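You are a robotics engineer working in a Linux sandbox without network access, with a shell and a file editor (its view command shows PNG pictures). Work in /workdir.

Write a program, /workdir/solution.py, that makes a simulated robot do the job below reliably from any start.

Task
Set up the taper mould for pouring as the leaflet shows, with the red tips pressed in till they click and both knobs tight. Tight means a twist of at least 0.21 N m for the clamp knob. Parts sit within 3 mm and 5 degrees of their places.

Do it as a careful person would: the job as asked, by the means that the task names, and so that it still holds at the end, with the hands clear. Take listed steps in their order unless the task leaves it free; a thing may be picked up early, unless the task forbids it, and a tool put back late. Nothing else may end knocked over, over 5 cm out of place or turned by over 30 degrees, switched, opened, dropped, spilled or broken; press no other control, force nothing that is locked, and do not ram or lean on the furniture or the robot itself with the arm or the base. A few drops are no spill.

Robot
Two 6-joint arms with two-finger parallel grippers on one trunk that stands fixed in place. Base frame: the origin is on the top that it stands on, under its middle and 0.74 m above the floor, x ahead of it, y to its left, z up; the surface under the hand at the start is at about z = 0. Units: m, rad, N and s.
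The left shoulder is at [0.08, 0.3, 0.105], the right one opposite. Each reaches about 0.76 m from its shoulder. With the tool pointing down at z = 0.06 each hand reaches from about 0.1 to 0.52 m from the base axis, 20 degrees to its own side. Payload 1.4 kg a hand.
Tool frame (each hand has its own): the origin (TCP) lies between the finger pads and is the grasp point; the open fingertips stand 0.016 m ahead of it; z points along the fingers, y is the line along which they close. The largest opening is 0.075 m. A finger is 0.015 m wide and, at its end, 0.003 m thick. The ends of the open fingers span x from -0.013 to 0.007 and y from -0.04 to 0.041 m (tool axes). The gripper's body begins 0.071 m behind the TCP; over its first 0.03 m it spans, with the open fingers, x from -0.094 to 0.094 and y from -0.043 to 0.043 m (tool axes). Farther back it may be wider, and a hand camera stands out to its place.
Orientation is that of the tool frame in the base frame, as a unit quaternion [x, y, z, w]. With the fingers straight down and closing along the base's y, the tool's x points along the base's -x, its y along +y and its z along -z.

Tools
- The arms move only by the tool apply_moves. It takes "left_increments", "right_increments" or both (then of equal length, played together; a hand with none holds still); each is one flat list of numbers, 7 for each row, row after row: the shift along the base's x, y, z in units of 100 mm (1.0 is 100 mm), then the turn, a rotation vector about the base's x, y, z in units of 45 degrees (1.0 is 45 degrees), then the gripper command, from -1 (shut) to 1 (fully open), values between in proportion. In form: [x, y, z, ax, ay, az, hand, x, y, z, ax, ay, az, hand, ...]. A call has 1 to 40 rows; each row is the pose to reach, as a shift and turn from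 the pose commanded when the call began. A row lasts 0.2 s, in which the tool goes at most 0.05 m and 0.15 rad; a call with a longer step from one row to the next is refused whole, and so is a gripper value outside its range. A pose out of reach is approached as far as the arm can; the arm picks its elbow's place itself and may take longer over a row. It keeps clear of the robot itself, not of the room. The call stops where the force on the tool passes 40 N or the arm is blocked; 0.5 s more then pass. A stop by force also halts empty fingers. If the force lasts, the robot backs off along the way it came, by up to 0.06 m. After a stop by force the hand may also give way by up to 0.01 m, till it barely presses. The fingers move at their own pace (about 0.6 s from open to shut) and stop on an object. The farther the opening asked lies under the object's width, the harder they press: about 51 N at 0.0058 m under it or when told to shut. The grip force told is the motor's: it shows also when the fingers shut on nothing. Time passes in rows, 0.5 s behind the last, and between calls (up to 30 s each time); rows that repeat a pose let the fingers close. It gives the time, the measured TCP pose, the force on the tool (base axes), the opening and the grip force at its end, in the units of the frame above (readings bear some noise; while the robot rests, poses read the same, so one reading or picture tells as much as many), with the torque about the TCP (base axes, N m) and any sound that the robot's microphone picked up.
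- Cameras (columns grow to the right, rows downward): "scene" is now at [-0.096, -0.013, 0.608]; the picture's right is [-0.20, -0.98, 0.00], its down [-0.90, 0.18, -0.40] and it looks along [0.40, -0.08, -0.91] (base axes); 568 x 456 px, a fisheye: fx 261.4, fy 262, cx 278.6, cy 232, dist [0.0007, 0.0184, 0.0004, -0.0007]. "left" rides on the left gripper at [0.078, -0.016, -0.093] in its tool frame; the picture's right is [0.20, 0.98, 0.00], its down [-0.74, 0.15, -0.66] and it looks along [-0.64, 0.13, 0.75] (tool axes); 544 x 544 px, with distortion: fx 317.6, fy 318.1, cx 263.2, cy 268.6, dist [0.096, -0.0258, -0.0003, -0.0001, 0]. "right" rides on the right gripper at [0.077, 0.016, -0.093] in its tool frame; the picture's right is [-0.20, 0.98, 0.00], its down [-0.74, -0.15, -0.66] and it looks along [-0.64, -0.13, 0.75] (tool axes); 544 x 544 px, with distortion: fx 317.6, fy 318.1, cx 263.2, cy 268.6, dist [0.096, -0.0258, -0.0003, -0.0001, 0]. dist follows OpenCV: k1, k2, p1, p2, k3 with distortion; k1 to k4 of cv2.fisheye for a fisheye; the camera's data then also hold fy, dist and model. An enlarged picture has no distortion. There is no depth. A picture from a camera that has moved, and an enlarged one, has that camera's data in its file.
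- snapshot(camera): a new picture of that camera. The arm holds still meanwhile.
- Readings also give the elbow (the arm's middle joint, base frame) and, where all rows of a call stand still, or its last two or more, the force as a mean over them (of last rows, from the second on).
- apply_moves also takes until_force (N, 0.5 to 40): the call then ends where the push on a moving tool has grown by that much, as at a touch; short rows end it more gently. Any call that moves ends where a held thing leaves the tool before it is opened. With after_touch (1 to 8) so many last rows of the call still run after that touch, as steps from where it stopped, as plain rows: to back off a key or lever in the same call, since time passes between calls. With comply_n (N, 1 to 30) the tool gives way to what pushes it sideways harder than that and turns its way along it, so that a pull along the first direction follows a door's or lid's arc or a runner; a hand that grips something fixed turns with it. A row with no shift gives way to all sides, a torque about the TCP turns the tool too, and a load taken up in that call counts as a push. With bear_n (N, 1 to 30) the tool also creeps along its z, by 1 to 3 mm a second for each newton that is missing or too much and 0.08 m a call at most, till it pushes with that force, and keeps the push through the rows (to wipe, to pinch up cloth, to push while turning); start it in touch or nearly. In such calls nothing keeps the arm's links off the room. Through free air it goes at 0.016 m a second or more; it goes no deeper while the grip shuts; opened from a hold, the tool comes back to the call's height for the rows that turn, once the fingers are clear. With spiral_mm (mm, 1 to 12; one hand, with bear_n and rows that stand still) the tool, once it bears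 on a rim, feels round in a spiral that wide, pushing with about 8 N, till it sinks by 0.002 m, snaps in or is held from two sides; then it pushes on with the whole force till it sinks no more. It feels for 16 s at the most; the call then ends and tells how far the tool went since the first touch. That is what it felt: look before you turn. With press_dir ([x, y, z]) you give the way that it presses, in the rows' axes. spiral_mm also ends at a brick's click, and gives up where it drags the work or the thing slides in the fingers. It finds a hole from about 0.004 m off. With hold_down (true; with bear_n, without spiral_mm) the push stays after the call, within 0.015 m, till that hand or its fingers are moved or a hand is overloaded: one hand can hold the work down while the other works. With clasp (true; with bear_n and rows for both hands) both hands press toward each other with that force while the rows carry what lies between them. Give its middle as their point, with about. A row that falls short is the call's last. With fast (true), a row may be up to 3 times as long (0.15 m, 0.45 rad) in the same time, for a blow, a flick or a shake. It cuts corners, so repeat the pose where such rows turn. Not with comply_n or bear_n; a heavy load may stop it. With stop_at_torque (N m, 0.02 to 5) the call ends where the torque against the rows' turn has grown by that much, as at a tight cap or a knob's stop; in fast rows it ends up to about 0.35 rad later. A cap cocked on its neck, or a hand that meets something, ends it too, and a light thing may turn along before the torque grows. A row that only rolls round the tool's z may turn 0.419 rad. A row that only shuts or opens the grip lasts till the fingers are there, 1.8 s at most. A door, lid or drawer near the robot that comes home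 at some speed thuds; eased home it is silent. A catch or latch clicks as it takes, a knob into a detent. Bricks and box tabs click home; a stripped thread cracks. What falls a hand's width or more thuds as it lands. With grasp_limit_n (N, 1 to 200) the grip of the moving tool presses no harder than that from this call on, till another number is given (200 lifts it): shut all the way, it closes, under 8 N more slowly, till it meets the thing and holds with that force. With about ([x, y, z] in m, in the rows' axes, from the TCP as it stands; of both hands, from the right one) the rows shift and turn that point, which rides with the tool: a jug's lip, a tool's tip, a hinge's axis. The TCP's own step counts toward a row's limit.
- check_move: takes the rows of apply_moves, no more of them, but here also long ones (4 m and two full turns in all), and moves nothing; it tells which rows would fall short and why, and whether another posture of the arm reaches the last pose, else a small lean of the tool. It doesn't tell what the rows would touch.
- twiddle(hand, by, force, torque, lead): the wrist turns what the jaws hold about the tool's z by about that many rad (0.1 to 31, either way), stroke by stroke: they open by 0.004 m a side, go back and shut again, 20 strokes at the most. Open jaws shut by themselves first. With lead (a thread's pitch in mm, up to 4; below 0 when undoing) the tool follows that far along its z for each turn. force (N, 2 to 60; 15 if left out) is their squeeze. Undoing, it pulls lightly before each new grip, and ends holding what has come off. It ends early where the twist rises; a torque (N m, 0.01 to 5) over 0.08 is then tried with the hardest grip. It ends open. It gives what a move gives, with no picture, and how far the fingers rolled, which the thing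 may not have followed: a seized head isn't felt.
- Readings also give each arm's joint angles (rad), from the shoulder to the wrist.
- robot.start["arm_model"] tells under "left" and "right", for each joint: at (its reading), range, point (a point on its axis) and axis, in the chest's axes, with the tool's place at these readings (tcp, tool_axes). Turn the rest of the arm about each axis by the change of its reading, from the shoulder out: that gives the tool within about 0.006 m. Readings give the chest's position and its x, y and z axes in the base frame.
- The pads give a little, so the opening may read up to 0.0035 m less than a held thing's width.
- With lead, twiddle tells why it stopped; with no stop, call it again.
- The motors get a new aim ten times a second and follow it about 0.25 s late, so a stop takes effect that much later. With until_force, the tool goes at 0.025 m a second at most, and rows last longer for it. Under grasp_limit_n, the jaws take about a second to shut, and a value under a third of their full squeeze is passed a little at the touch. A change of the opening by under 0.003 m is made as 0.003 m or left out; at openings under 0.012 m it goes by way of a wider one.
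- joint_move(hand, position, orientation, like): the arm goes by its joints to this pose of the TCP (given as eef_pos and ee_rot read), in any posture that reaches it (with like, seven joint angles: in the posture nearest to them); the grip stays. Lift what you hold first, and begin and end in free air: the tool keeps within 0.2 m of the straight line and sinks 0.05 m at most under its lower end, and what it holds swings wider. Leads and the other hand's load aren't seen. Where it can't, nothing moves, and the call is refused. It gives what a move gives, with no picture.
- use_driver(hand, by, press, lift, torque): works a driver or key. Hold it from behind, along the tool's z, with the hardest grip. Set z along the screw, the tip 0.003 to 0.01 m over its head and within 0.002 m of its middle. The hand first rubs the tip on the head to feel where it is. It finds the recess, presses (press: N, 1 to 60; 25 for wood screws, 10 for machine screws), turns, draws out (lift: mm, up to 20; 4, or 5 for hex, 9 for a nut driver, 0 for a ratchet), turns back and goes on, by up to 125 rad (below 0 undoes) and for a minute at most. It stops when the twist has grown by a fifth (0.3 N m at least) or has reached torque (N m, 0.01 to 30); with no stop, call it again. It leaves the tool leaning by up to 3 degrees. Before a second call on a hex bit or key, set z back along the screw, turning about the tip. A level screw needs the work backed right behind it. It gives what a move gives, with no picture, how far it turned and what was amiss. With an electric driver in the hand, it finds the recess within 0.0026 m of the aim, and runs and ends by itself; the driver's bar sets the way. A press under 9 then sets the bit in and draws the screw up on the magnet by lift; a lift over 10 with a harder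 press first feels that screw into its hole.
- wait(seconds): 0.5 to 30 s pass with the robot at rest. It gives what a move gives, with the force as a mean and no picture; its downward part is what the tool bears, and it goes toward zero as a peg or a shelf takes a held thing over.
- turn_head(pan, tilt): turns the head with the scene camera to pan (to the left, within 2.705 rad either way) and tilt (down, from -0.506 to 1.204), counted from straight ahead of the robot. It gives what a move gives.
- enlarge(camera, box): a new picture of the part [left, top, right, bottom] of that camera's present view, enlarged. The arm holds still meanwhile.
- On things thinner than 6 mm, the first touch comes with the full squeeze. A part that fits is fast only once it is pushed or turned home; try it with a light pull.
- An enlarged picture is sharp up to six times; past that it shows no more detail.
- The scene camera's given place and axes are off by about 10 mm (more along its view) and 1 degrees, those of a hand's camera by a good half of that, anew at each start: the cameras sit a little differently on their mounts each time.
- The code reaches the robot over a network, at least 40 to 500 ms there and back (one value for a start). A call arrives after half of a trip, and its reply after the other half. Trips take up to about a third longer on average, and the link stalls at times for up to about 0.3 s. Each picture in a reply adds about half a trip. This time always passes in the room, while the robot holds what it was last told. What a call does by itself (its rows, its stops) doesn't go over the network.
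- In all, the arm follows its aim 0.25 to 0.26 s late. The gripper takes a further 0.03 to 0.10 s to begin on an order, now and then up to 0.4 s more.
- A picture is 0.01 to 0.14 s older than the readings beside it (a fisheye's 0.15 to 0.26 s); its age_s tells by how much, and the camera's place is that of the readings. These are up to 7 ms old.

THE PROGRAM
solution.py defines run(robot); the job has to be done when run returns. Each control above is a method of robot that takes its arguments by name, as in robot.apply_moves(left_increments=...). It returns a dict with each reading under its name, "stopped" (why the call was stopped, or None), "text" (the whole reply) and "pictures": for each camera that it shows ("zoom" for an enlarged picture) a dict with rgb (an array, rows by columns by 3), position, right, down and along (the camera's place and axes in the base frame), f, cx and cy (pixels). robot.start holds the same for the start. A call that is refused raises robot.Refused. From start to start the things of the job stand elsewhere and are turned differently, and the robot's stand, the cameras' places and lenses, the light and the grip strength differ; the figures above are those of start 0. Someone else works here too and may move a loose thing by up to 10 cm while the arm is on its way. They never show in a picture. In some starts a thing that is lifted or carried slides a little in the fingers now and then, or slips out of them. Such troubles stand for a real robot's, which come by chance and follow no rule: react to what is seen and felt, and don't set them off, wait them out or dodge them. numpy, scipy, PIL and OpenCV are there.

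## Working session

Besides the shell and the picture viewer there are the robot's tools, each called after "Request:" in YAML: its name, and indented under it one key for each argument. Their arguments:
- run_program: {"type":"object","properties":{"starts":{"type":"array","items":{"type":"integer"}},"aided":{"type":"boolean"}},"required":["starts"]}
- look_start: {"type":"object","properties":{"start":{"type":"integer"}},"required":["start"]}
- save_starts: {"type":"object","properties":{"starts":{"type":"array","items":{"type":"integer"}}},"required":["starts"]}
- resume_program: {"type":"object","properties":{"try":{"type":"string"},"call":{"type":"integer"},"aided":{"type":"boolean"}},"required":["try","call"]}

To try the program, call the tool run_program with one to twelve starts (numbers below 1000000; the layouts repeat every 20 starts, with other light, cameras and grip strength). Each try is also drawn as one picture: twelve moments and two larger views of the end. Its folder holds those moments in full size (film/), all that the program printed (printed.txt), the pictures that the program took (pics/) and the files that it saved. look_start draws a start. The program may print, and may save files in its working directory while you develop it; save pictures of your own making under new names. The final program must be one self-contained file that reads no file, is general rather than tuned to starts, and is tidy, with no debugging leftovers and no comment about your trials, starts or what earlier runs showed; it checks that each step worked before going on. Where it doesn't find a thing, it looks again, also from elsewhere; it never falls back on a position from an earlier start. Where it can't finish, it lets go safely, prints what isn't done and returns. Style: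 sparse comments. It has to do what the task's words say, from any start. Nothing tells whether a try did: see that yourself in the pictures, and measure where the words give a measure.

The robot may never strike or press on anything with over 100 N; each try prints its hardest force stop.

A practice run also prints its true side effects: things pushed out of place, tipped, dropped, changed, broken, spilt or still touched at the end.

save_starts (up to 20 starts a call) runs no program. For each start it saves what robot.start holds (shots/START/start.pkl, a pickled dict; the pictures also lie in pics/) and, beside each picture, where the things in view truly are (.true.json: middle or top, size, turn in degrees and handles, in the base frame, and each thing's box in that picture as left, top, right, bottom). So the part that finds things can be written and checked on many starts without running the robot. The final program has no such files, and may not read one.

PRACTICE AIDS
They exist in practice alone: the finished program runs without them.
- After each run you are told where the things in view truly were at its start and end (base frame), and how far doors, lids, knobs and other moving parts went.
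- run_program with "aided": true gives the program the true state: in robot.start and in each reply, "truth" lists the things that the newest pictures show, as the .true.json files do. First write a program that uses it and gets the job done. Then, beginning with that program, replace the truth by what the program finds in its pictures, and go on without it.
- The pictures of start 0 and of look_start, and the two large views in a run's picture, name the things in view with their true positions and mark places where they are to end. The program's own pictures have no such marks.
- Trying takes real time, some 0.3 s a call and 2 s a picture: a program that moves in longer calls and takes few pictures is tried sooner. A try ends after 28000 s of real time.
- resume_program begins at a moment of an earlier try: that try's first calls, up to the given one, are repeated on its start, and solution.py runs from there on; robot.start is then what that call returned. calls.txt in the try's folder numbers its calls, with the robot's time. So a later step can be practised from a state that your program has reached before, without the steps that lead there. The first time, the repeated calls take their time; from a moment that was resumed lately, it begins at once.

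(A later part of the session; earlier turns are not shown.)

```bash
cd /workdir && cat src/3_vision.py src/6_find.py
```

```text
# ---------------------------------------------------------------- fitting edge models to pictures

class View:
    """An enlarged picture and the camera that took it."""

    def __init__(self, picture, camera):
        self.rgb, self.camera = np.asarray(picture["rgb"]), camera
        self.nominal, self.c = picture["f"], np.array([picture["cx"], picture["cy"]])
        self.size = np.array(self.rgb.shape[1::-1])
        self.soft = cv2.GaussianBlur(self.rgb.astype(np.float32), (0, 0), 0.8)
        small = cv2.pyrDown(self.soft)
        level = cv2.GaussianBlur(small, (0, 0), 2) + 14
        self.slopes = [cv2.Sobel(small, -1, 1 - k, k) / 4 / level for k in (0, 1)]

    @property
    def f(self):
        return self.nominal * (1 + self.camera.lens)

    def pixel(self, P):
        return self.c + self.f * P[..., :2] / np.maximum(P[..., 2:], 0.005)

    def inside(self, uv, border=3):
        return ((uv > border) & (uv < self.size - 1 - border)).all(-1)

    def sample(self, uv, image=None):
        uv = uv.astype(np.float32)
        return cv2.remap(self.soft if image is None else image, uv[..., 0], uv[..., 1], cv2.INTER_LINEAR,
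                         borderMode=cv2.BORDER_REPLICATE)

    def project(self, M, x, edges):
        """Pixels and inward normals of edges, how they shift with x (pose and lens), and pixels per metre."""
        M = M @ step(x)
        P = at(M, edges["point"])
        depth = np.maximum(P[:, 2:], 0.005)
        p, scale = P[:, :2] / depth, self.f * (1 + x[6]) / depth
        along, inward = ((d[:, :2] - p * d[:, 2:]) for d in (edges[k] @ M[:3, :3].T for k in ("along", "inward")))
        normal = unit(along[:, ::-1] * [1, -1])
        normal *= np.where((normal * inward).sum(1) < 0, -1, 1)[:, None]
        g = (np.c_[normal, -(normal * p).sum(1)] * scale) @ M[:3, :3]
        J = np.c_[g, np.cross(edges["point"], g), self.f * (normal * p).sum(1)]
        return self.c + scale * depth * p, normal, J, scale[:, 0]

    def nearest_edges(self, uv, normal, cue, reach):
        """Offset to the likeliest edge along each normal, and its strength."""
        s = np.arange(-2 * reach - 4, 2 * reach + 5) / 2
        line, side = uv[:, None] + s[None, :, None] * normal[:, None], normal[:, None, ::-1] * [1.2, -1.2]
        colour = (self.sample(line) + self.sample(line + side) + self.sample(line - side)) / 3
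        level = ndimage.uniform_filter1d(colour, 21, axis=1, mode="nearest")[:, 4:-4] + 14
        slope, s = (colour[:, 6:-2] - colour[:, 2:-6]) / level, s[5:-5]
        e = np.where(cue[:, None] == ANY, length(slope), np.einsum("nsk,nk->ns", slope, CUES[cue]))
        mid = e[:, 1:-1]
        peak = (mid >= e[:, :-2]) & (mid > e[:, 2:]) & (mid > 0.03)
        n, k = np.arange(len(uv)), (peak * np.minimum(mid, 0.5) * np.exp(-(s / reach) ** 2)).argmax(1)
        a, b, c = e[n, k], e[n, k + 1], e[n, k + 2]
        return s[k] + 0.25 * np.clip((c - a) / np.maximum(2 * b - a - c, 1e-9), -1, 1), b * peak[n, k]

    def responses(self, keys, blur):
        """For each cue and direction, the strongest such edge near each pixel of the halved picture."""
        maps, size = [], 2 * round(blur / 2) + 1
        for cue, k in zip(*np.divmod(keys, 12)):
            slope = self.slopes[0] * math.cos(k * math.pi / 6) + self.slopes[1] * math.sin(k * math.pi / 6)
            e = np.clip(length(slope) * 0.7 if cue == ANY else slope @ CUES[cue], 0.04, 0.3) - 0.04
            maps.append(np.pad(cv2.blur(cv2.dilate(e, np.ones((size, size))), (size, size)), 1))
        return np.array(maps) / 0.26

    def guesses(self, M, C, edges, rng):
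        """A few likely values of x, from a cloud of tries that narrows round by round."""
        edges = edges[rng.permutation(len(edges))[:110]]
        _, normal, J, _ = self.project(M, np.zeros(7), edges)
        L = np.linalg.cholesky(C)
        spread = np.percentile(length(J @ L), 80)
        if spread < 2:
            return [np.zeros(7)]
        turn = np.rint(np.arctan2(normal[:, 1], normal[:, 0]) * 6 / math.pi).astype(int) % 12
        keys, which = np.unique(edges["cue"] * 12 + turn, return_inverse=True)
        Z, blur = 1.3 * rng.normal(size=(2000, 7)), spread / 2
        shape = np.linalg.inv(np.linalg.cholesky((J @ L).T @ (J @ L) / len(J) + blur ** 2 * np.eye(7)))
        while True:
            X = Z @ L.T
            R = M[:3, :3] @ Rotation.from_rotvec(X[:, 3:6]).as_matrix()
            uv = self.pixel(edges["point"] @ R.transpose(0, 2, 1) + at(M, X[:, :3])[:, None])
            maps = self.responses(keys, max(blur, 2))
            u, v = (np.clip(uv[..., k] / 2 + 1.5, 0, maps.shape[2 - k] - 1).astype(int) for k in (0, 1))
            score = maps[which, v, u] @ edges["weight"] / edges["weight"].sum() - 0.003 * (Z * Z).sum(1)
            Z = Z[np.argsort(-score)[:80]]
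            if blur < 2.5:
                break
            Z = np.vstack([Z, np.repeat(Z, 12, 0) + 0.7 * blur * rng.normal(size=(960, 7)) @ shape])
            blur /= 2
        found = [np.zeros(7)]
        for x in Z @ L.T:
            if len(found) < 4 and all(np.abs(J @ (x - other)).max() > 4 for other in found):
                found.append(x)
        return found

    def track(self, M, x, C, edges, reaches):
        """Refines x. Also gives the share of the edges found, and the fit as rows A with A x = z."""
        prior = linalg.block_diag(np.linalg.inv(C), 1.0)
        for reach in reaches:
            uv, normal, J, scale = self.project(M, x, edges)
            blur = np.hypot(0.45, 0.13 * MM * scale)
            reach = round(reach * max(1, np.median(blur)))
            d, strength = self.nearest_edges(uv, normal, edges["cue"], reach)
            trust = edges["weight"] * np.minimum(strength / 0.2, 1) * self.inside(uv)
            J = np.c_[J, 0.7 * blur]
            d, y = d + J[:, :7] @ x, np.r_[x, 0]
            for _ in range(3):
                w = trust / (1 + ((d - J @ y) / (0.4 * reach)) ** 2) ** 2
                w = w / blur ** 2 / (1 + w.sum() / 40)
                y = np.linalg.solve(prior + J.T @ (J * w[:, None]), J.T @ (w * d))
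            x = y[:7]
        hits = (np.abs(d - J @ y) < np.hypot(0.8, 0.4 * MM * scale)) & (strength > 0.06) & self.inside(uv)
        info, pull = J.T @ (J * w[:, None]), J.T @ (w * d)
        share = info[:7, 7] / (info[7, 7] + 1)
        values, vectors = np.linalg.eigh(info[:7, :7] - np.outer(share, info[7, :7]))
        roots = np.sqrt(np.maximum(values, 1e-6))
        return (x, np.average(hits, weights=edges["weight"]), roots[:, None] * vectors.T,
                vectors.T @ (pull[:7] - share * pull[7]) / roots)


# ---------------------------------------------------------------- what is known, and how well

def doubt(*sd):
    """Doubt about a pose, as the root of its covariance, from three shifts (mm) and three turns (degrees)."""
    return np.diag(np.multiply(sd, np.repeat([MM, DEG], 3)))


def spread(shift, turn, lift=None, tilt=None):
    """The same for a thing that stands; lift and tilt default to shift and turn."""
    lift, tilt = shift if lift is None else lift, turn if tilt is None else tilt
    return doubt(shift, shift, lift, tilt, tilt, turn)


class Belief:
    """One Gaussian over the errors of all arms, cameras and parts."""

    def __init__(self):
        self.P, self.owners = np.zeros((0, 0)), []

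    def add(self, owner, sd):
        n = len(self.P)
        self.P = linalg.block_diag(self.P, np.diag(np.square(sd)))
        self.owners.append(owner)
        return np.arange(n, len(self.P))

    def fade(self, slots, keep, C):
        self.P[slots] *= keep
        self.P[:, slots] *= keep
        self.P[np.ix_(slots, slots)] += C

    def surprise(self, H, miss, R):
        return miss @ np.linalg.solve(H @ self.P @ H.T + R, miss)

    def update(self, measure, R):
        """Iterated Kalman step; measure() gives the Jacobian and the miss for the present state."""
        total = np.zeros(len(self.P))
        for _ in range(3):
            H, miss = measure()
            gain = np.linalg.solve(H @ self.P @ H.T + R, H @ self.P).T
            dx = gain @ (miss + H @ total) - total
            total += dx
            for owner in self.owners:
                owner.nudge(dx[owner.slots])
        P = self.P - gain @ (H @ self.P)
        self.P = (P + P.T) / 2


class Frame:
    """Something rigid whose pose T in its parent's frame is uncertain."""

    def __init__(self, belief, T, sd, parent=None):
        self.belief, self.T, self.parent = belief, T, parent
        self.slots = belief.add(self, sd)

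    def world(self):
        return self.parent.world() @ self.T if self.parent else self.T

    def motion(self):
        """How the errors move it, as a twist in the base frame."""
        J = self.parent.motion() if self.parent else np.zeros((6, len(self.belief.P)))
        J[:, self.slots[:6]] += adjoint(self.world())
        return J

    def against(self, other):
        """How the errors move it against another frame, in its own axes."""
        return adjoint(inv(self.world())) @ (self.motion() - (other.motion() if other else 0))

    def nudge(self, dx):
        self.T = self.T @ step(dx)

    def loosen(self, A):
        self.belief.fade(self.slots[:6], 1, A @ A.T)

    def attach(self, parent):
        T, F = self.world(), np.eye(len(self.belief.P))
        F[self.slots] = self.against(parent)
        self.belief.P = F @ self.belief.P @ F.T
        self.parent, self.T = parent, inv(parent.world()) @ T if parent else T

    def constrain(self, residual, sd):
        """Takes in that residual(T) is about zero."""
        def measure():
            H, miss = np.zeros((len(sd), len(self.belief.P))), -residual(self.T)
            H[:, self.slots] = np.transpose([residual(self.T @ step(1e-6 * e)) + miss for e in np.eye(6)]) / 1e-6
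            return H, miss

        self.belief.update(measure, np.diag(np.square(sd)))


class Body(Frame):
    def __init__(self, belief, kind):
        super().__init__(belief, pose(), np.zeros(6))
        self.kind, self.known, self.seated, self.failures = kind, False, False, 0

    def put(self, T, A, parent=None):
        self.T, self.parent, self.known = T, parent, True
        self.belief.fade(self.slots, 0, A @ A.T)

    def found(self):
        return self.known and (not isinstance(self.parent, Body) or self.parent.found())

    def middle(self):
        return at(self.world(), (self.kind.low + self.kind.high) / 2)

    def corners(self):
        return at(self.world(), list(itertools.product(*zip(self.kind.low, self.kind.high))))


def camera_pose(picture):
    u, _, vt = np.linalg.svd(np.array([picture[k] for k in ("right", "down", "along")], float).T)
    return pose(picture["position"], u @ vt)


class Camera(Frame):
    def __init__(self, belief, name, picture, arm=None):
        T = inv(arm.sent) @ camera_pose(picture) if arm else camera_pose(picture)
        super().__init__(belief, T, np.r_[np.diag(spread(5, 0.6, 9) if arm else spread(9, 1, 15)), 0.004], arm)
        self.name, self.lens, self.size = name, 0.0, np.array(np.shape(picture["rgb"])[1::-1])
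        self.f, self.c, self.k = picture["f"], np.array([picture["cx"], picture["cy"]]), picture["dist"][:2]
        self.fisheye = picture.get("model") == "fisheye"

    def nudge(self, dx):
        super().nudge(dx)
        self.lens += dx[6]

    def pixel(self, points, T=None):
        """Where points lie in the plain, distorted picture."""
        P = at(inv(self.world() if T is None else T), points)
        a = np.minimum(np.arctan2(length(P[..., :2]), P[..., 2]), 1.3 if self.fisheye else 0.95)
        r = a if self.fisheye else np.tan(a)
        return self.c + self.f * unit(P[..., :2]) * (r * (1 + self.k[0] * r ** 2 + self.k[1] * r ** 4))[..., None]

    def box(self, points, border):
        """The square of the plain picture that takes in the points."""
        uv = np.clip(self.pixel(points), 0, self.size)
        side = np.clip(np.ptp(uv, axis=0).max() + 2 * border, self.size[0] / (6 if self.fisheye else 3), self.size.min())
        corner = np.clip((uv.min(0) + uv.max(0) - side) / 2, 0, self.size - side)
        return [int(v) for v in (*corner, *(corner + side))]


# ---------------------------------------------------------------- finding things on the table

CELL = 0.003
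GRID = np.stack(np.meshgrid(np.arange(-0.15, 0.84, CELL), np.arange(-0.9, 1.05, CELL), indexing="ij"), -1)
CELLS = np.pad(GRID.reshape(-1, 2), ((0, 0), (0, 1)))


def colours(view):
    """How much each pixel looks like each of the colours in the job."""
    r, g, b = np.log(view.soft + 8).transpose(2, 0, 1)
    wood = ramp(r - b, 0.4, 0.55) * ramp(r - g, 0.1, 0.18) * ramp(r - g, 0.62, 0.52) * ramp(g - b, 1.1, 0.95)
    light = g - (np.percentile(g[wood > 0.5], 60) if wood.mean() > 0.03 else np.median(g))
    grey = ramp(r - b, 0.6, 0.4)
    return {"wood": wood * ramp(light, -0.9, -0.6),
            "red": ramp(r - g, 0.75, 1.1),
            "teal": ramp(g - r, 0.0, 0.15) * ramp(b - r, -0.1, 0.05) * ramp(light, 0.3, 0.0),
            "gold": np.maximum(ramp(g - b, 0.9, 1.25) * ramp(r - g, 0.65, 0.5), ramp(g - b, 0.35, 0.5) * ramp(r - g, 0.12, 0.06)),
            "brown": ramp(r - g, 0.25, 0.42) * ramp(r - g, 1.0, 0.8) * ramp(light, -0.35, -0.7),
            "black": grey * ramp(light, -0.25, -0.55),
            "pale": grey * ramp(light, -0.6, -0.2),
            "white": grey * ramp(light, 0.1, 0.4)}


# The patch by which a kind is spotted: colour, height over its foot, half length and half width (mm).
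PATCHES = {BASE: ("teal", 10, 170, 40), TIP: ("red", 14, 14, 14), BRACE: ("brown", 7, 165, 22),
           TUBE: ("black", 100, 8, 8), TROUGH: ("pale", 14, 165, 26), KNOB: ("black", 19, 15, 15),
           BRIDGE: ("gold", 10, 114, 8), PIN: ("white", 146, 7, 7)}


class Survey:
    """Views of the table, laid out as maps from above."""

    def __init__(self, room, views):
        self.room, self.views = room, []
        for view in views:
            T, coarse = view.camera.world(), np.mgrid[0:view.size[1]:6, 0:view.size[0]:6][::-1].transpose(1, 2, 0)
            rays = np.c_[(coarse.reshape(-1, 2) - view.c) / view.f, np.ones(coarse.size // 2)]
            hidden = room.behind_arms(at(T, unit(rays)), view.camera).reshape(coarse.shape[:2])
            free = cv2.resize(1 - hidden.astype(np.float32), tuple(int(n) for n in view.size))
            self.views.append((view, inv(T), colours(view), free))

    def map(self, colour, height):
        total, weight = np.zeros(GRID.shape[:2], np.float32), 1e-3
        for view, back, maps, free in self.views:
            uv = view.pixel(at(back, CELLS + height * UP).reshape(*GRID.shape[:2], 3))
            seen = view.inside(uv) * view.sample(uv, free)
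            total, weight = total + seen * view.sample(uv, cv2.blur(maps[colour], (3, 3))), weight + seen
        return total / weight

    def spots(self, kind, foot, offsets=(0.0,), count=4):
        """The likeliest places (x, y, yaw) of a part with its foot at that height, or of a row of them."""
        colour, height, long, wide = PATCHES[kind]
        image = self.map(colour, foot + height * MM)
        n = int((long + 30 + np.abs(offsets).max() / MM) * MM / CELL)
        x, y = np.mgrid[-n:n + 1, -n:n + 1] * CELL / MM
        scores, period = [], 2 * math.pi if abs(sum(offsets)) > MM else math.pi
        yaws = np.arange(0, period, 3 * DEG) if kind.long or np.any(offsets) else [0.0]
        for yaw in yaws:
            u, v = x * math.cos(yaw) + y * math.sin(yaw), y * math.cos(yaw) - x * math.sin(yaw)
            d = np.min([np.maximum(abs(u - o / MM) - long, abs(v) - wide) if kind.long else np.hypot(u - o / MM, v) - wide
                        for o in offsets], 0)
            inner, band = ramp(d, 2, -1), (d > 7) & (d < 19)
            scores.append(cv2.filter2D(image, -1, inner / inner.sum() - band / band.sum()))
        best, which, found = np.max(scores, 0), np.argmax(scores, 0), []
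        best[self.room.walls.distance(CELLS).reshape(best.shape) < 0.012] = 0
        for _ in range(count):
            cell = np.unravel_index(best.argmax(), best.shape)
            if best[cell] > 0.2:
                found.append((*GRID[cell], yaws[which[cell]]))
                note("spot", kind.name, GRID[cell].round(3), round(yaws[which[cell]] / DEG), round(best[cell], 2)) if OPT.get("spots") else 0  # dev
            P = at(inv(flat(*GRID[cell], 0, yaws[which[cell]])), CELLS)[:, :2]
            best[(length(P / [0.03 + 0.7 * long * MM, 0.036]) < 1).reshape(best.shape)] = 0
        return found

    def add_walls(self):
        """The walls that bound the table, and the top beside it with what lies there."""
        wood = cv2.morphologyEx((self.map("wood", 0) > 0.5).astype(np.uint8), cv2.MORPH_OPEN, np.ones((9, 9))) > 0
        wood &= GRID[..., 0] > 0.05
        if not wood.any():
            raise Trouble("the table is not seen")
        (_, right), (back, left) = np.percentile(GRID[wood], (0.1, 99.9), axis=0) / MM
        self.room.walls.box(back, 1500, -1500, 1500, 0, 1500).box(-500, 1500, max(left, 395), 1500, 0, 1500)
        self.room.walls.box(170, back, -1500, right - 20, 0, 70).box(-500, back, -1500, right, -10, 0)
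        note("walls", back, left, right)  # dev

    def add_leaflet(self):
        """Whatever large and pale stands on the table."""
        room, eye = self.room, self.room.scene.world()[:3, 3]
        pale = (self.map("pale", 0).ravel() > 0.5) & (room.walls.distance(CELLS) > 0.02) & (CELLS[:, 0] > 0.25)
        for body in room.bodies():
            back = inv(body.world())
            pale[pale] = ~body.kind.shape.hides(at(back, CELLS[pale]), at(back, eye), 5 * MM)
        pale = cv2.erode(pale.reshape(GRID.shape[:2]).astype(np.uint8), np.ones((3, 3)))
        count, labels, stats, _ = cv2.connectedComponentsWithStats(pale)
        for k in range(1, count):
            if stats[k, cv2.CC_STAT_AREA] > 0.015 / CELL ** 2:
                P = GRID[labels == k] / MM
                front = np.percentile(P[:, 0], 2)
                foot = P[P[:, 0] < front + 30, 1]
                for z in range(0, 300, 50):
                    room.walls.box(front - 6 + 0.15 * z, front + 200, foot.min() - 8, foot.max() + 8, z, z + 50)
                note("leaflet", front, foot.min(), foot.max())  # dev


class Finder:
    def __init__(self, room):
        self.room = room

    def scan(self):
        square = np.array([(-1, -1, 0), (-1, 1, 0), (1, -1, 0), (1, 1, 0)]) * 0.21
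        centres = itertools.product((0.1, 0.43), (-0.52, -0.16, 0.2, 0.6), (0,))
        return Survey(self.room, [self.room.look(self.room.scene, square + c, 0) for c in centres])

    def taken(self, body):
        """Whether it would lie inside something else."""
        middle = body.middle()[None]
        others = [other for other in self.room.bodies() if other not in self.room.family(body)]
        return self.room.stand.distance(middle)[0] < 0.012 or any(
            other.kind.shape.distance(at(inv(other.world()), middle))[0] < 4 * MM for other in others if other.kind is not REST)

    def try_spot(self, body, T, camera):
        """Looks closely at a spot, and keeps the body there if it fits."""
        room, kind, was = self.room, body.kind, (body.T, body.parent)
        body.put(T, spread(14, 2.5 if kind.long else 14 if kind.period else 0.1, 0.1, 0.1))
        if not self.taken(body):
            view = room.look(camera, [kin.corners() for kin in room.family(body)])
            if room.see(view, body, 0.4 if kind is BLOCK else 0.55) and not self.taken(body):
                return True
        body.known, (body.T, body.parent) = False, was
        return False

    def places(self, survey, body):
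        """Where a missing body may be, by the colour of its uppermost parts."""
        kind = body.kind
        load = [b for group in self.room.parts.values() for b in group if b.parent is body and b.known]
        tops = [b for b in load if b.kind.long]
        if kind in HOLDERS:
            spots = survey.spots(load[0].kind, load[0].kind.stand, [b.T[0, 3] for b in load]) if load else []
        elif tops:
            top = max(tops, key=lambda b: b.T[2, 3])
            spots = survey.spots(top.kind, kind.stand + top.T[2, 3])
        else:
            spots = survey.spots(kind, kind.stand, count=9 + kind.count)
        if kind is BASE:
            spots = [(x, y, yaw_of(body.T) + wrap(yaw - yaw_of(body.T), math.pi)) for x, y, yaw in spots]
        return [flat(x, y, kind.stand, yaw) for x, y, yaw in spots]

    def missing(self, kinds=(BASE, BLOCK, RACK) + ORDER):
        return [body for kind in kinds for body in self.room.parts[kind] if not body.known]

    def find(self, survey, camera):
        for kind in (BASE, BLOCK, RACK, TROUGH, BRACE, BRIDGE, TIP, KNOB, TUBE, PIN):
            for body in self.missing([kind]):
                if body.T[:2, 3].any() or body.parent:
                    body.known = True
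                    body.known = body.found() and not self.taken(body) and bool(self.room.check(camera, body, NUDGED))
            missing = self.missing([kind])
            for T in self.places(survey, missing[0]) if missing else []:
                if missing and self.try_spot(missing[0], T, camera):
                    missing.pop(0)
        brace, rest = self.room.parts[BRACE][0], self.room.parts[REST][0]
        if brace.known and not rest.known:
            rest.put(shifted(brace.T, -BRACE.stand * UP), spread(0, 0))

    def peer(self, target):
        """Searches round a point with the nearer hand's camera."""
        room = self.room
        arm = room.arms[int(target[1] < 0)]
        room.park(room.other(arm))
        if room.base.known and not arm.calibrated:
            room.calibrate(arm)
        postures = room.viewpoints(arm, target, (0.25, 0.32))
        if len(postures) and not arm.held:
            steep = (arm.fk(postures) @ arm.camera.T)[:, 2, 2]
            room.travel(arm, postures[(steep + 0.1 * length(postures - arm.posture())).argmin()])
            picture = room.robot.enlarge(camera=arm.hand, box=[0, 0, *map(int, arm.camera.size)])["pictures"]["zoom"]
            self.find(Survey(room, [View(picture, arm.camera)]), arm.camera)

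    def search(self, kinds):
        """Looks for whatever is missing till those kinds are found: from above, then with the hands' cameras."""
        room = self.room
        for swing in (0.0, 0.7, -0.7):
            if not self.missing(kinds):
                return
            for arm in room.arms:
                room.park(arm, swing)
            survey = self.scan()
            first = not room.walls.solids
            if first:
                survey.add_walls()
            self.find(survey, room.scene)
            if first:
                survey.add_leaflet()
        for x, y in ((0.1, 0.47), (0.1, -0.47), (0.42, 0.1), (0.2, 0.1), (0.2, -0.1), (0.42, -0.1), (0.35, 0.4), (0.35, -0.4)):
            if self.missing(kinds):
                self.peer(np.array([x, y, 0]))

    def review(self):
        """Forgets what is no longer where it was."""
        room = self.room
        for body in room.bodies():
            if body.parent is None and room.check(room.scene, body, NUDGED) is False:
                body.known = False
```

```bash
cd /workdir && cat dev/hooks.py && cat dev/calls.py && ls runs | tail -20 && ls runs/032_start34 | head -30
```

```text
# ================================================================ dev hooks
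import os, pickle, time, sys
np.set_printoptions(precision=2, suppress=True, linewidth=200)
OPT = {}
DEV = dict(rec=None, log=None, k=0, dir='.')


def note(*a):
    if DEV['log'] is None:
        DEV['log'] = open(DEV['dir'] + '/notes.txt', 'w')
    r = DEV['rec']
    print(f'[{r.n} {r.t:.0f}s]' if r else '', *a, file=DEV['log'], flush=True)


def trace(view, body, M, x, edges, shown, share, surprise, A, z):
    DEV['k'] += 1
    arm = view.camera.parent
    with open(DEV['dir'] + '/fits.pkl', 'ab') as f:
        pickle.dump(dict(k=DEV['k'], n=DEV['rec'].n, cam=view.camera.name, kind=body.kind.name, slot=int(body.slots[0]), M=M, x=x, A=A, z=z, lens=view.camera.lens, share=share, shown=shown, world=body.world(), camT=view.camera.T,
                         q=arm and arm.q, way=arm and arm.way, sent=arm and arm.sent, held=bool(arm and arm.held), truth=DEV['rec'].truth), f)
    note(f'  see#{DEV["k"]} {view.camera.name} {body.kind.name} n={len(edges)} shown={shown:.2f} share={share:.2f} chi={surprise:.0f}',
         (x[:3] / MM).round(1), (x[3:6] / DEG).round(1))
    if share > 0.4:
        uv, normal, J, scale = view.project(M, x, edges)
        d, s = view.nearest_edges(uv, normal, edges['cue'], max(3, round(np.median(scale) * 1.2 * MM)))
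        with open(DEV['dir'] + '/res.pkl', 'ab') as f:
            pickle.dump((DEV['k'], view.camera.name, body.kind.name, edges, (d / scale / MM).astype('f4'), s.astype('f4'), scale.astype('f4')), f)
    if OPT.get('draw', True):
        im = view.rgb[..., ::-1].copy()
        for X, c in ((np.zeros(7), (255, 0, 255)), (x, (0, 255, 0))):
            for p in view.project(M, X, edges)[0]:
                if np.abs(p).max() < 2000:
                    cv2.circle(im, tuple(np.rint(p * 8).astype(int).tolist()), 7, c, -1, cv2.LINE_AA, 3)
        cv2.imwrite(f'{DEV["dir"]}/see{DEV["k"]:04d}.jpg', im, [cv2.IMWRITE_JPEG_QUALITY, 80])


NAMES = dict(base='mould base', tip='mould tip', brace='tube brace', tube='mould tube', trough='pouring trough',
             knob='clamp knob', bridge='wick bridge', pin='wick pin')


def state(room, only=None):
    truth = DEV['rec'].truth
    for b in room.bodies():
        if only is not None and b not in only:
            continue
        m = b.middle()
        c = [t for t in truth if t['name'] == NAMES.get(b.kind.name)]
        t = min(c, key=lambda t: length(t['centre'] - m)) if c else None
        sd = np.sqrt(np.diag(b.against(None) @ room.belief.P @ b.against(None).T))
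        note('   ', b.kind.name, (m / MM).round(1), 'yaw %.1f tilt %.1f' % (yaw_of(b.world()) / DEG, tilt_of(b.world()) / DEG), 'sd', (sd[:3] / MM).round(1),
             *(('true', (np.array(t['centre']) / MM).round(), t['yaw'], t['tilt']) if t and length(t['centre'] - m) < 0.05 else ()))


class Rec:
    def __init__(s, robot):
        s.r, s.Refused, s.start, s.n, s.t, s.truth = robot, robot.Refused, robot.start, 0, 0.0, []
        s.f = None if type(robot).__name__ == 'Replay' else open('log.pkl', 'wb')
        DEV['rec'] = s
        s.put('start', {}, robot.start)

    def put(s, name, kw, r):
        s.t = r.get('time', s.t)
        t = r.get('truth')
        if t:
            s.truth = t['things'] if isinstance(t, dict) else t
        if s.f:
            d = dict(r, pictures={c: dict(p, rgb=None) for c, p in r.get('pictures', {}).items()})
            pickle.dump(dict(n=s.n, name=name, kw=kw, r=d, tag=''), s.f)
            s.f.flush()

    def __getattr__(s, name):
        if name.startswith('__'):
        f = getattr(s.r, name)

        def g(**kw):
            r = f(**kw)
            s.n += 1
            if s.n > OPT.get('cap', 2500):
                raise SystemError('call cap')
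            s.put(name, kw, r)
            return r
        return g


def sounds(r):
    return [l for l in r['text'].splitlines() if not l.startswith(('left', 'right', 'time', 'chest', 'head'))] or ''


def true_of(body):
    m = body.middle()
    c = [t for t in DEV['rec'].truth if t['name'] == NAMES.get(body.kind.name) and length(t['centre'] - m) < 0.02]
    return ('true', c[0]['centre'], c[0]['foot_top_z'], c[0]['tilt']) if c else ()


def _ids():
    g = globals()
    return {k: v for k, v in g.items() if isinstance(v, Kind) or k in ('Job', 'Room', 'Finder', 'Belief', 'Arm', 'Camera', 'Body', 'Shape', 'Frame', 'View', 'Survey', 'Way', 'Thread', 'Linkage')}


def checkpoint(job, kind, extra=None):
    job.extra = extra
    ids = {id(v): k for k, v in _ids().items()}
    ids[id(job.robot)] = 'robot'

    class P(pickle.Pickler):
        def persistent_id(s, o):
            return ids.get(id(o))
    for a in job.room.arms:
        a.reply = dict(a.reply, pictures={})
    with open(f'{DEV["dir"]}/cp{DEV["rec"].n:04d}.pkl', 'wb') as f:
        P(f).dump(job)
    if OPT.get('until') == kind.name:
        raise Trouble('until ' + kind.name)


def halt(trouble):
    DEV['troubles'] = DEV.get('troubles', 0) + 1
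    if DEV['troubles'] >= OPT.get('troubles', 99):
        raise Trouble('too many troubles')


def load_checkpoint(path, robot):
    ids = dict(_ids(), robot=robot)

    class U(pickle.Unpickler):
        def persistent_load(s, k):
            return ids[k]
    return U(open(path, 'rb')).load()


def resume(robot):
    if 'cp' not in OPT:
        return False
    job = load_checkpoint(OPT['cp'], robot)
    robot.n = int(OPT['cp'][-8:-4])
    try:
        (OPT.get('then') or Job.assemble)(job)
    except Trouble as trouble:
        print("Not done:", trouble)
    return True


import sys; sys.path.insert(0,'/workdir/dev')
import pickle,numpy as np
np.set_printoptions(precision=1,suppress=True,linewidth=200)
f=open(f'/workdir/runs/{sys.argv[1]}/log.pkl','rb'); a,b=int(sys.argv[2]),int(sys.argv[3]); base=None
while True:
    try: e=pickle.load(f)
    except EOFError: break
    if a<=e['n']<=b and e['name']=='apply_moves':
        r,kw=e['r'],e['kw']; h='left' if 'left_increments' in kw else 'right'; rows=np.reshape(kw[h+'_increments'],(-1,7))
        print(e['n'],'%.1f'%r['time'],h[0],len(rows),'d',rows[-1,:3]*100,rows[-1,3:6]*45,'g %.2f'%rows[-1,6],{k:v for k,v in kw.items() if 'incr' not in k} or '','pos',np.array(r[h+'_eef_pos'])*1000,'F',r[h+'_ft_force'],'M',r[h+'_moment'],'gap %.1f'%(r[h+'_finger_gap']*1000),r[h+'_grip_force'],r['stopped'] or '')
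027_start38
027_start39
028_start20
028_start28
028_start30
028_start31
028_start32
028_start38
028_start39
029_start14
030_start13
031_start14
032_start20
032_start28
032_start30
032_start31
032_start32
032_start34
032_start38
032_start39
calls.txt
cp0080.pkl
cp0109.pkl
cp0135.pkl
cp0163.pkl
cp0191.pkl
cp0222.pkl
cp0250.pkl
cp0284.pkl
cp0319.pkl
cp0356.pkl
cp0392.pkl
cp0426.pkl
cp0452.pkl
cp0656.pkl
cp0751.pkl
cp0786.pkl
cp0797.pkl
film
film.png
fits.pkl
log.pkl
notes.txt
pics
printed.txt
res.pkl
see0001.jpg
see0002.jpg
see0003.jpg
see0004.jpg
```

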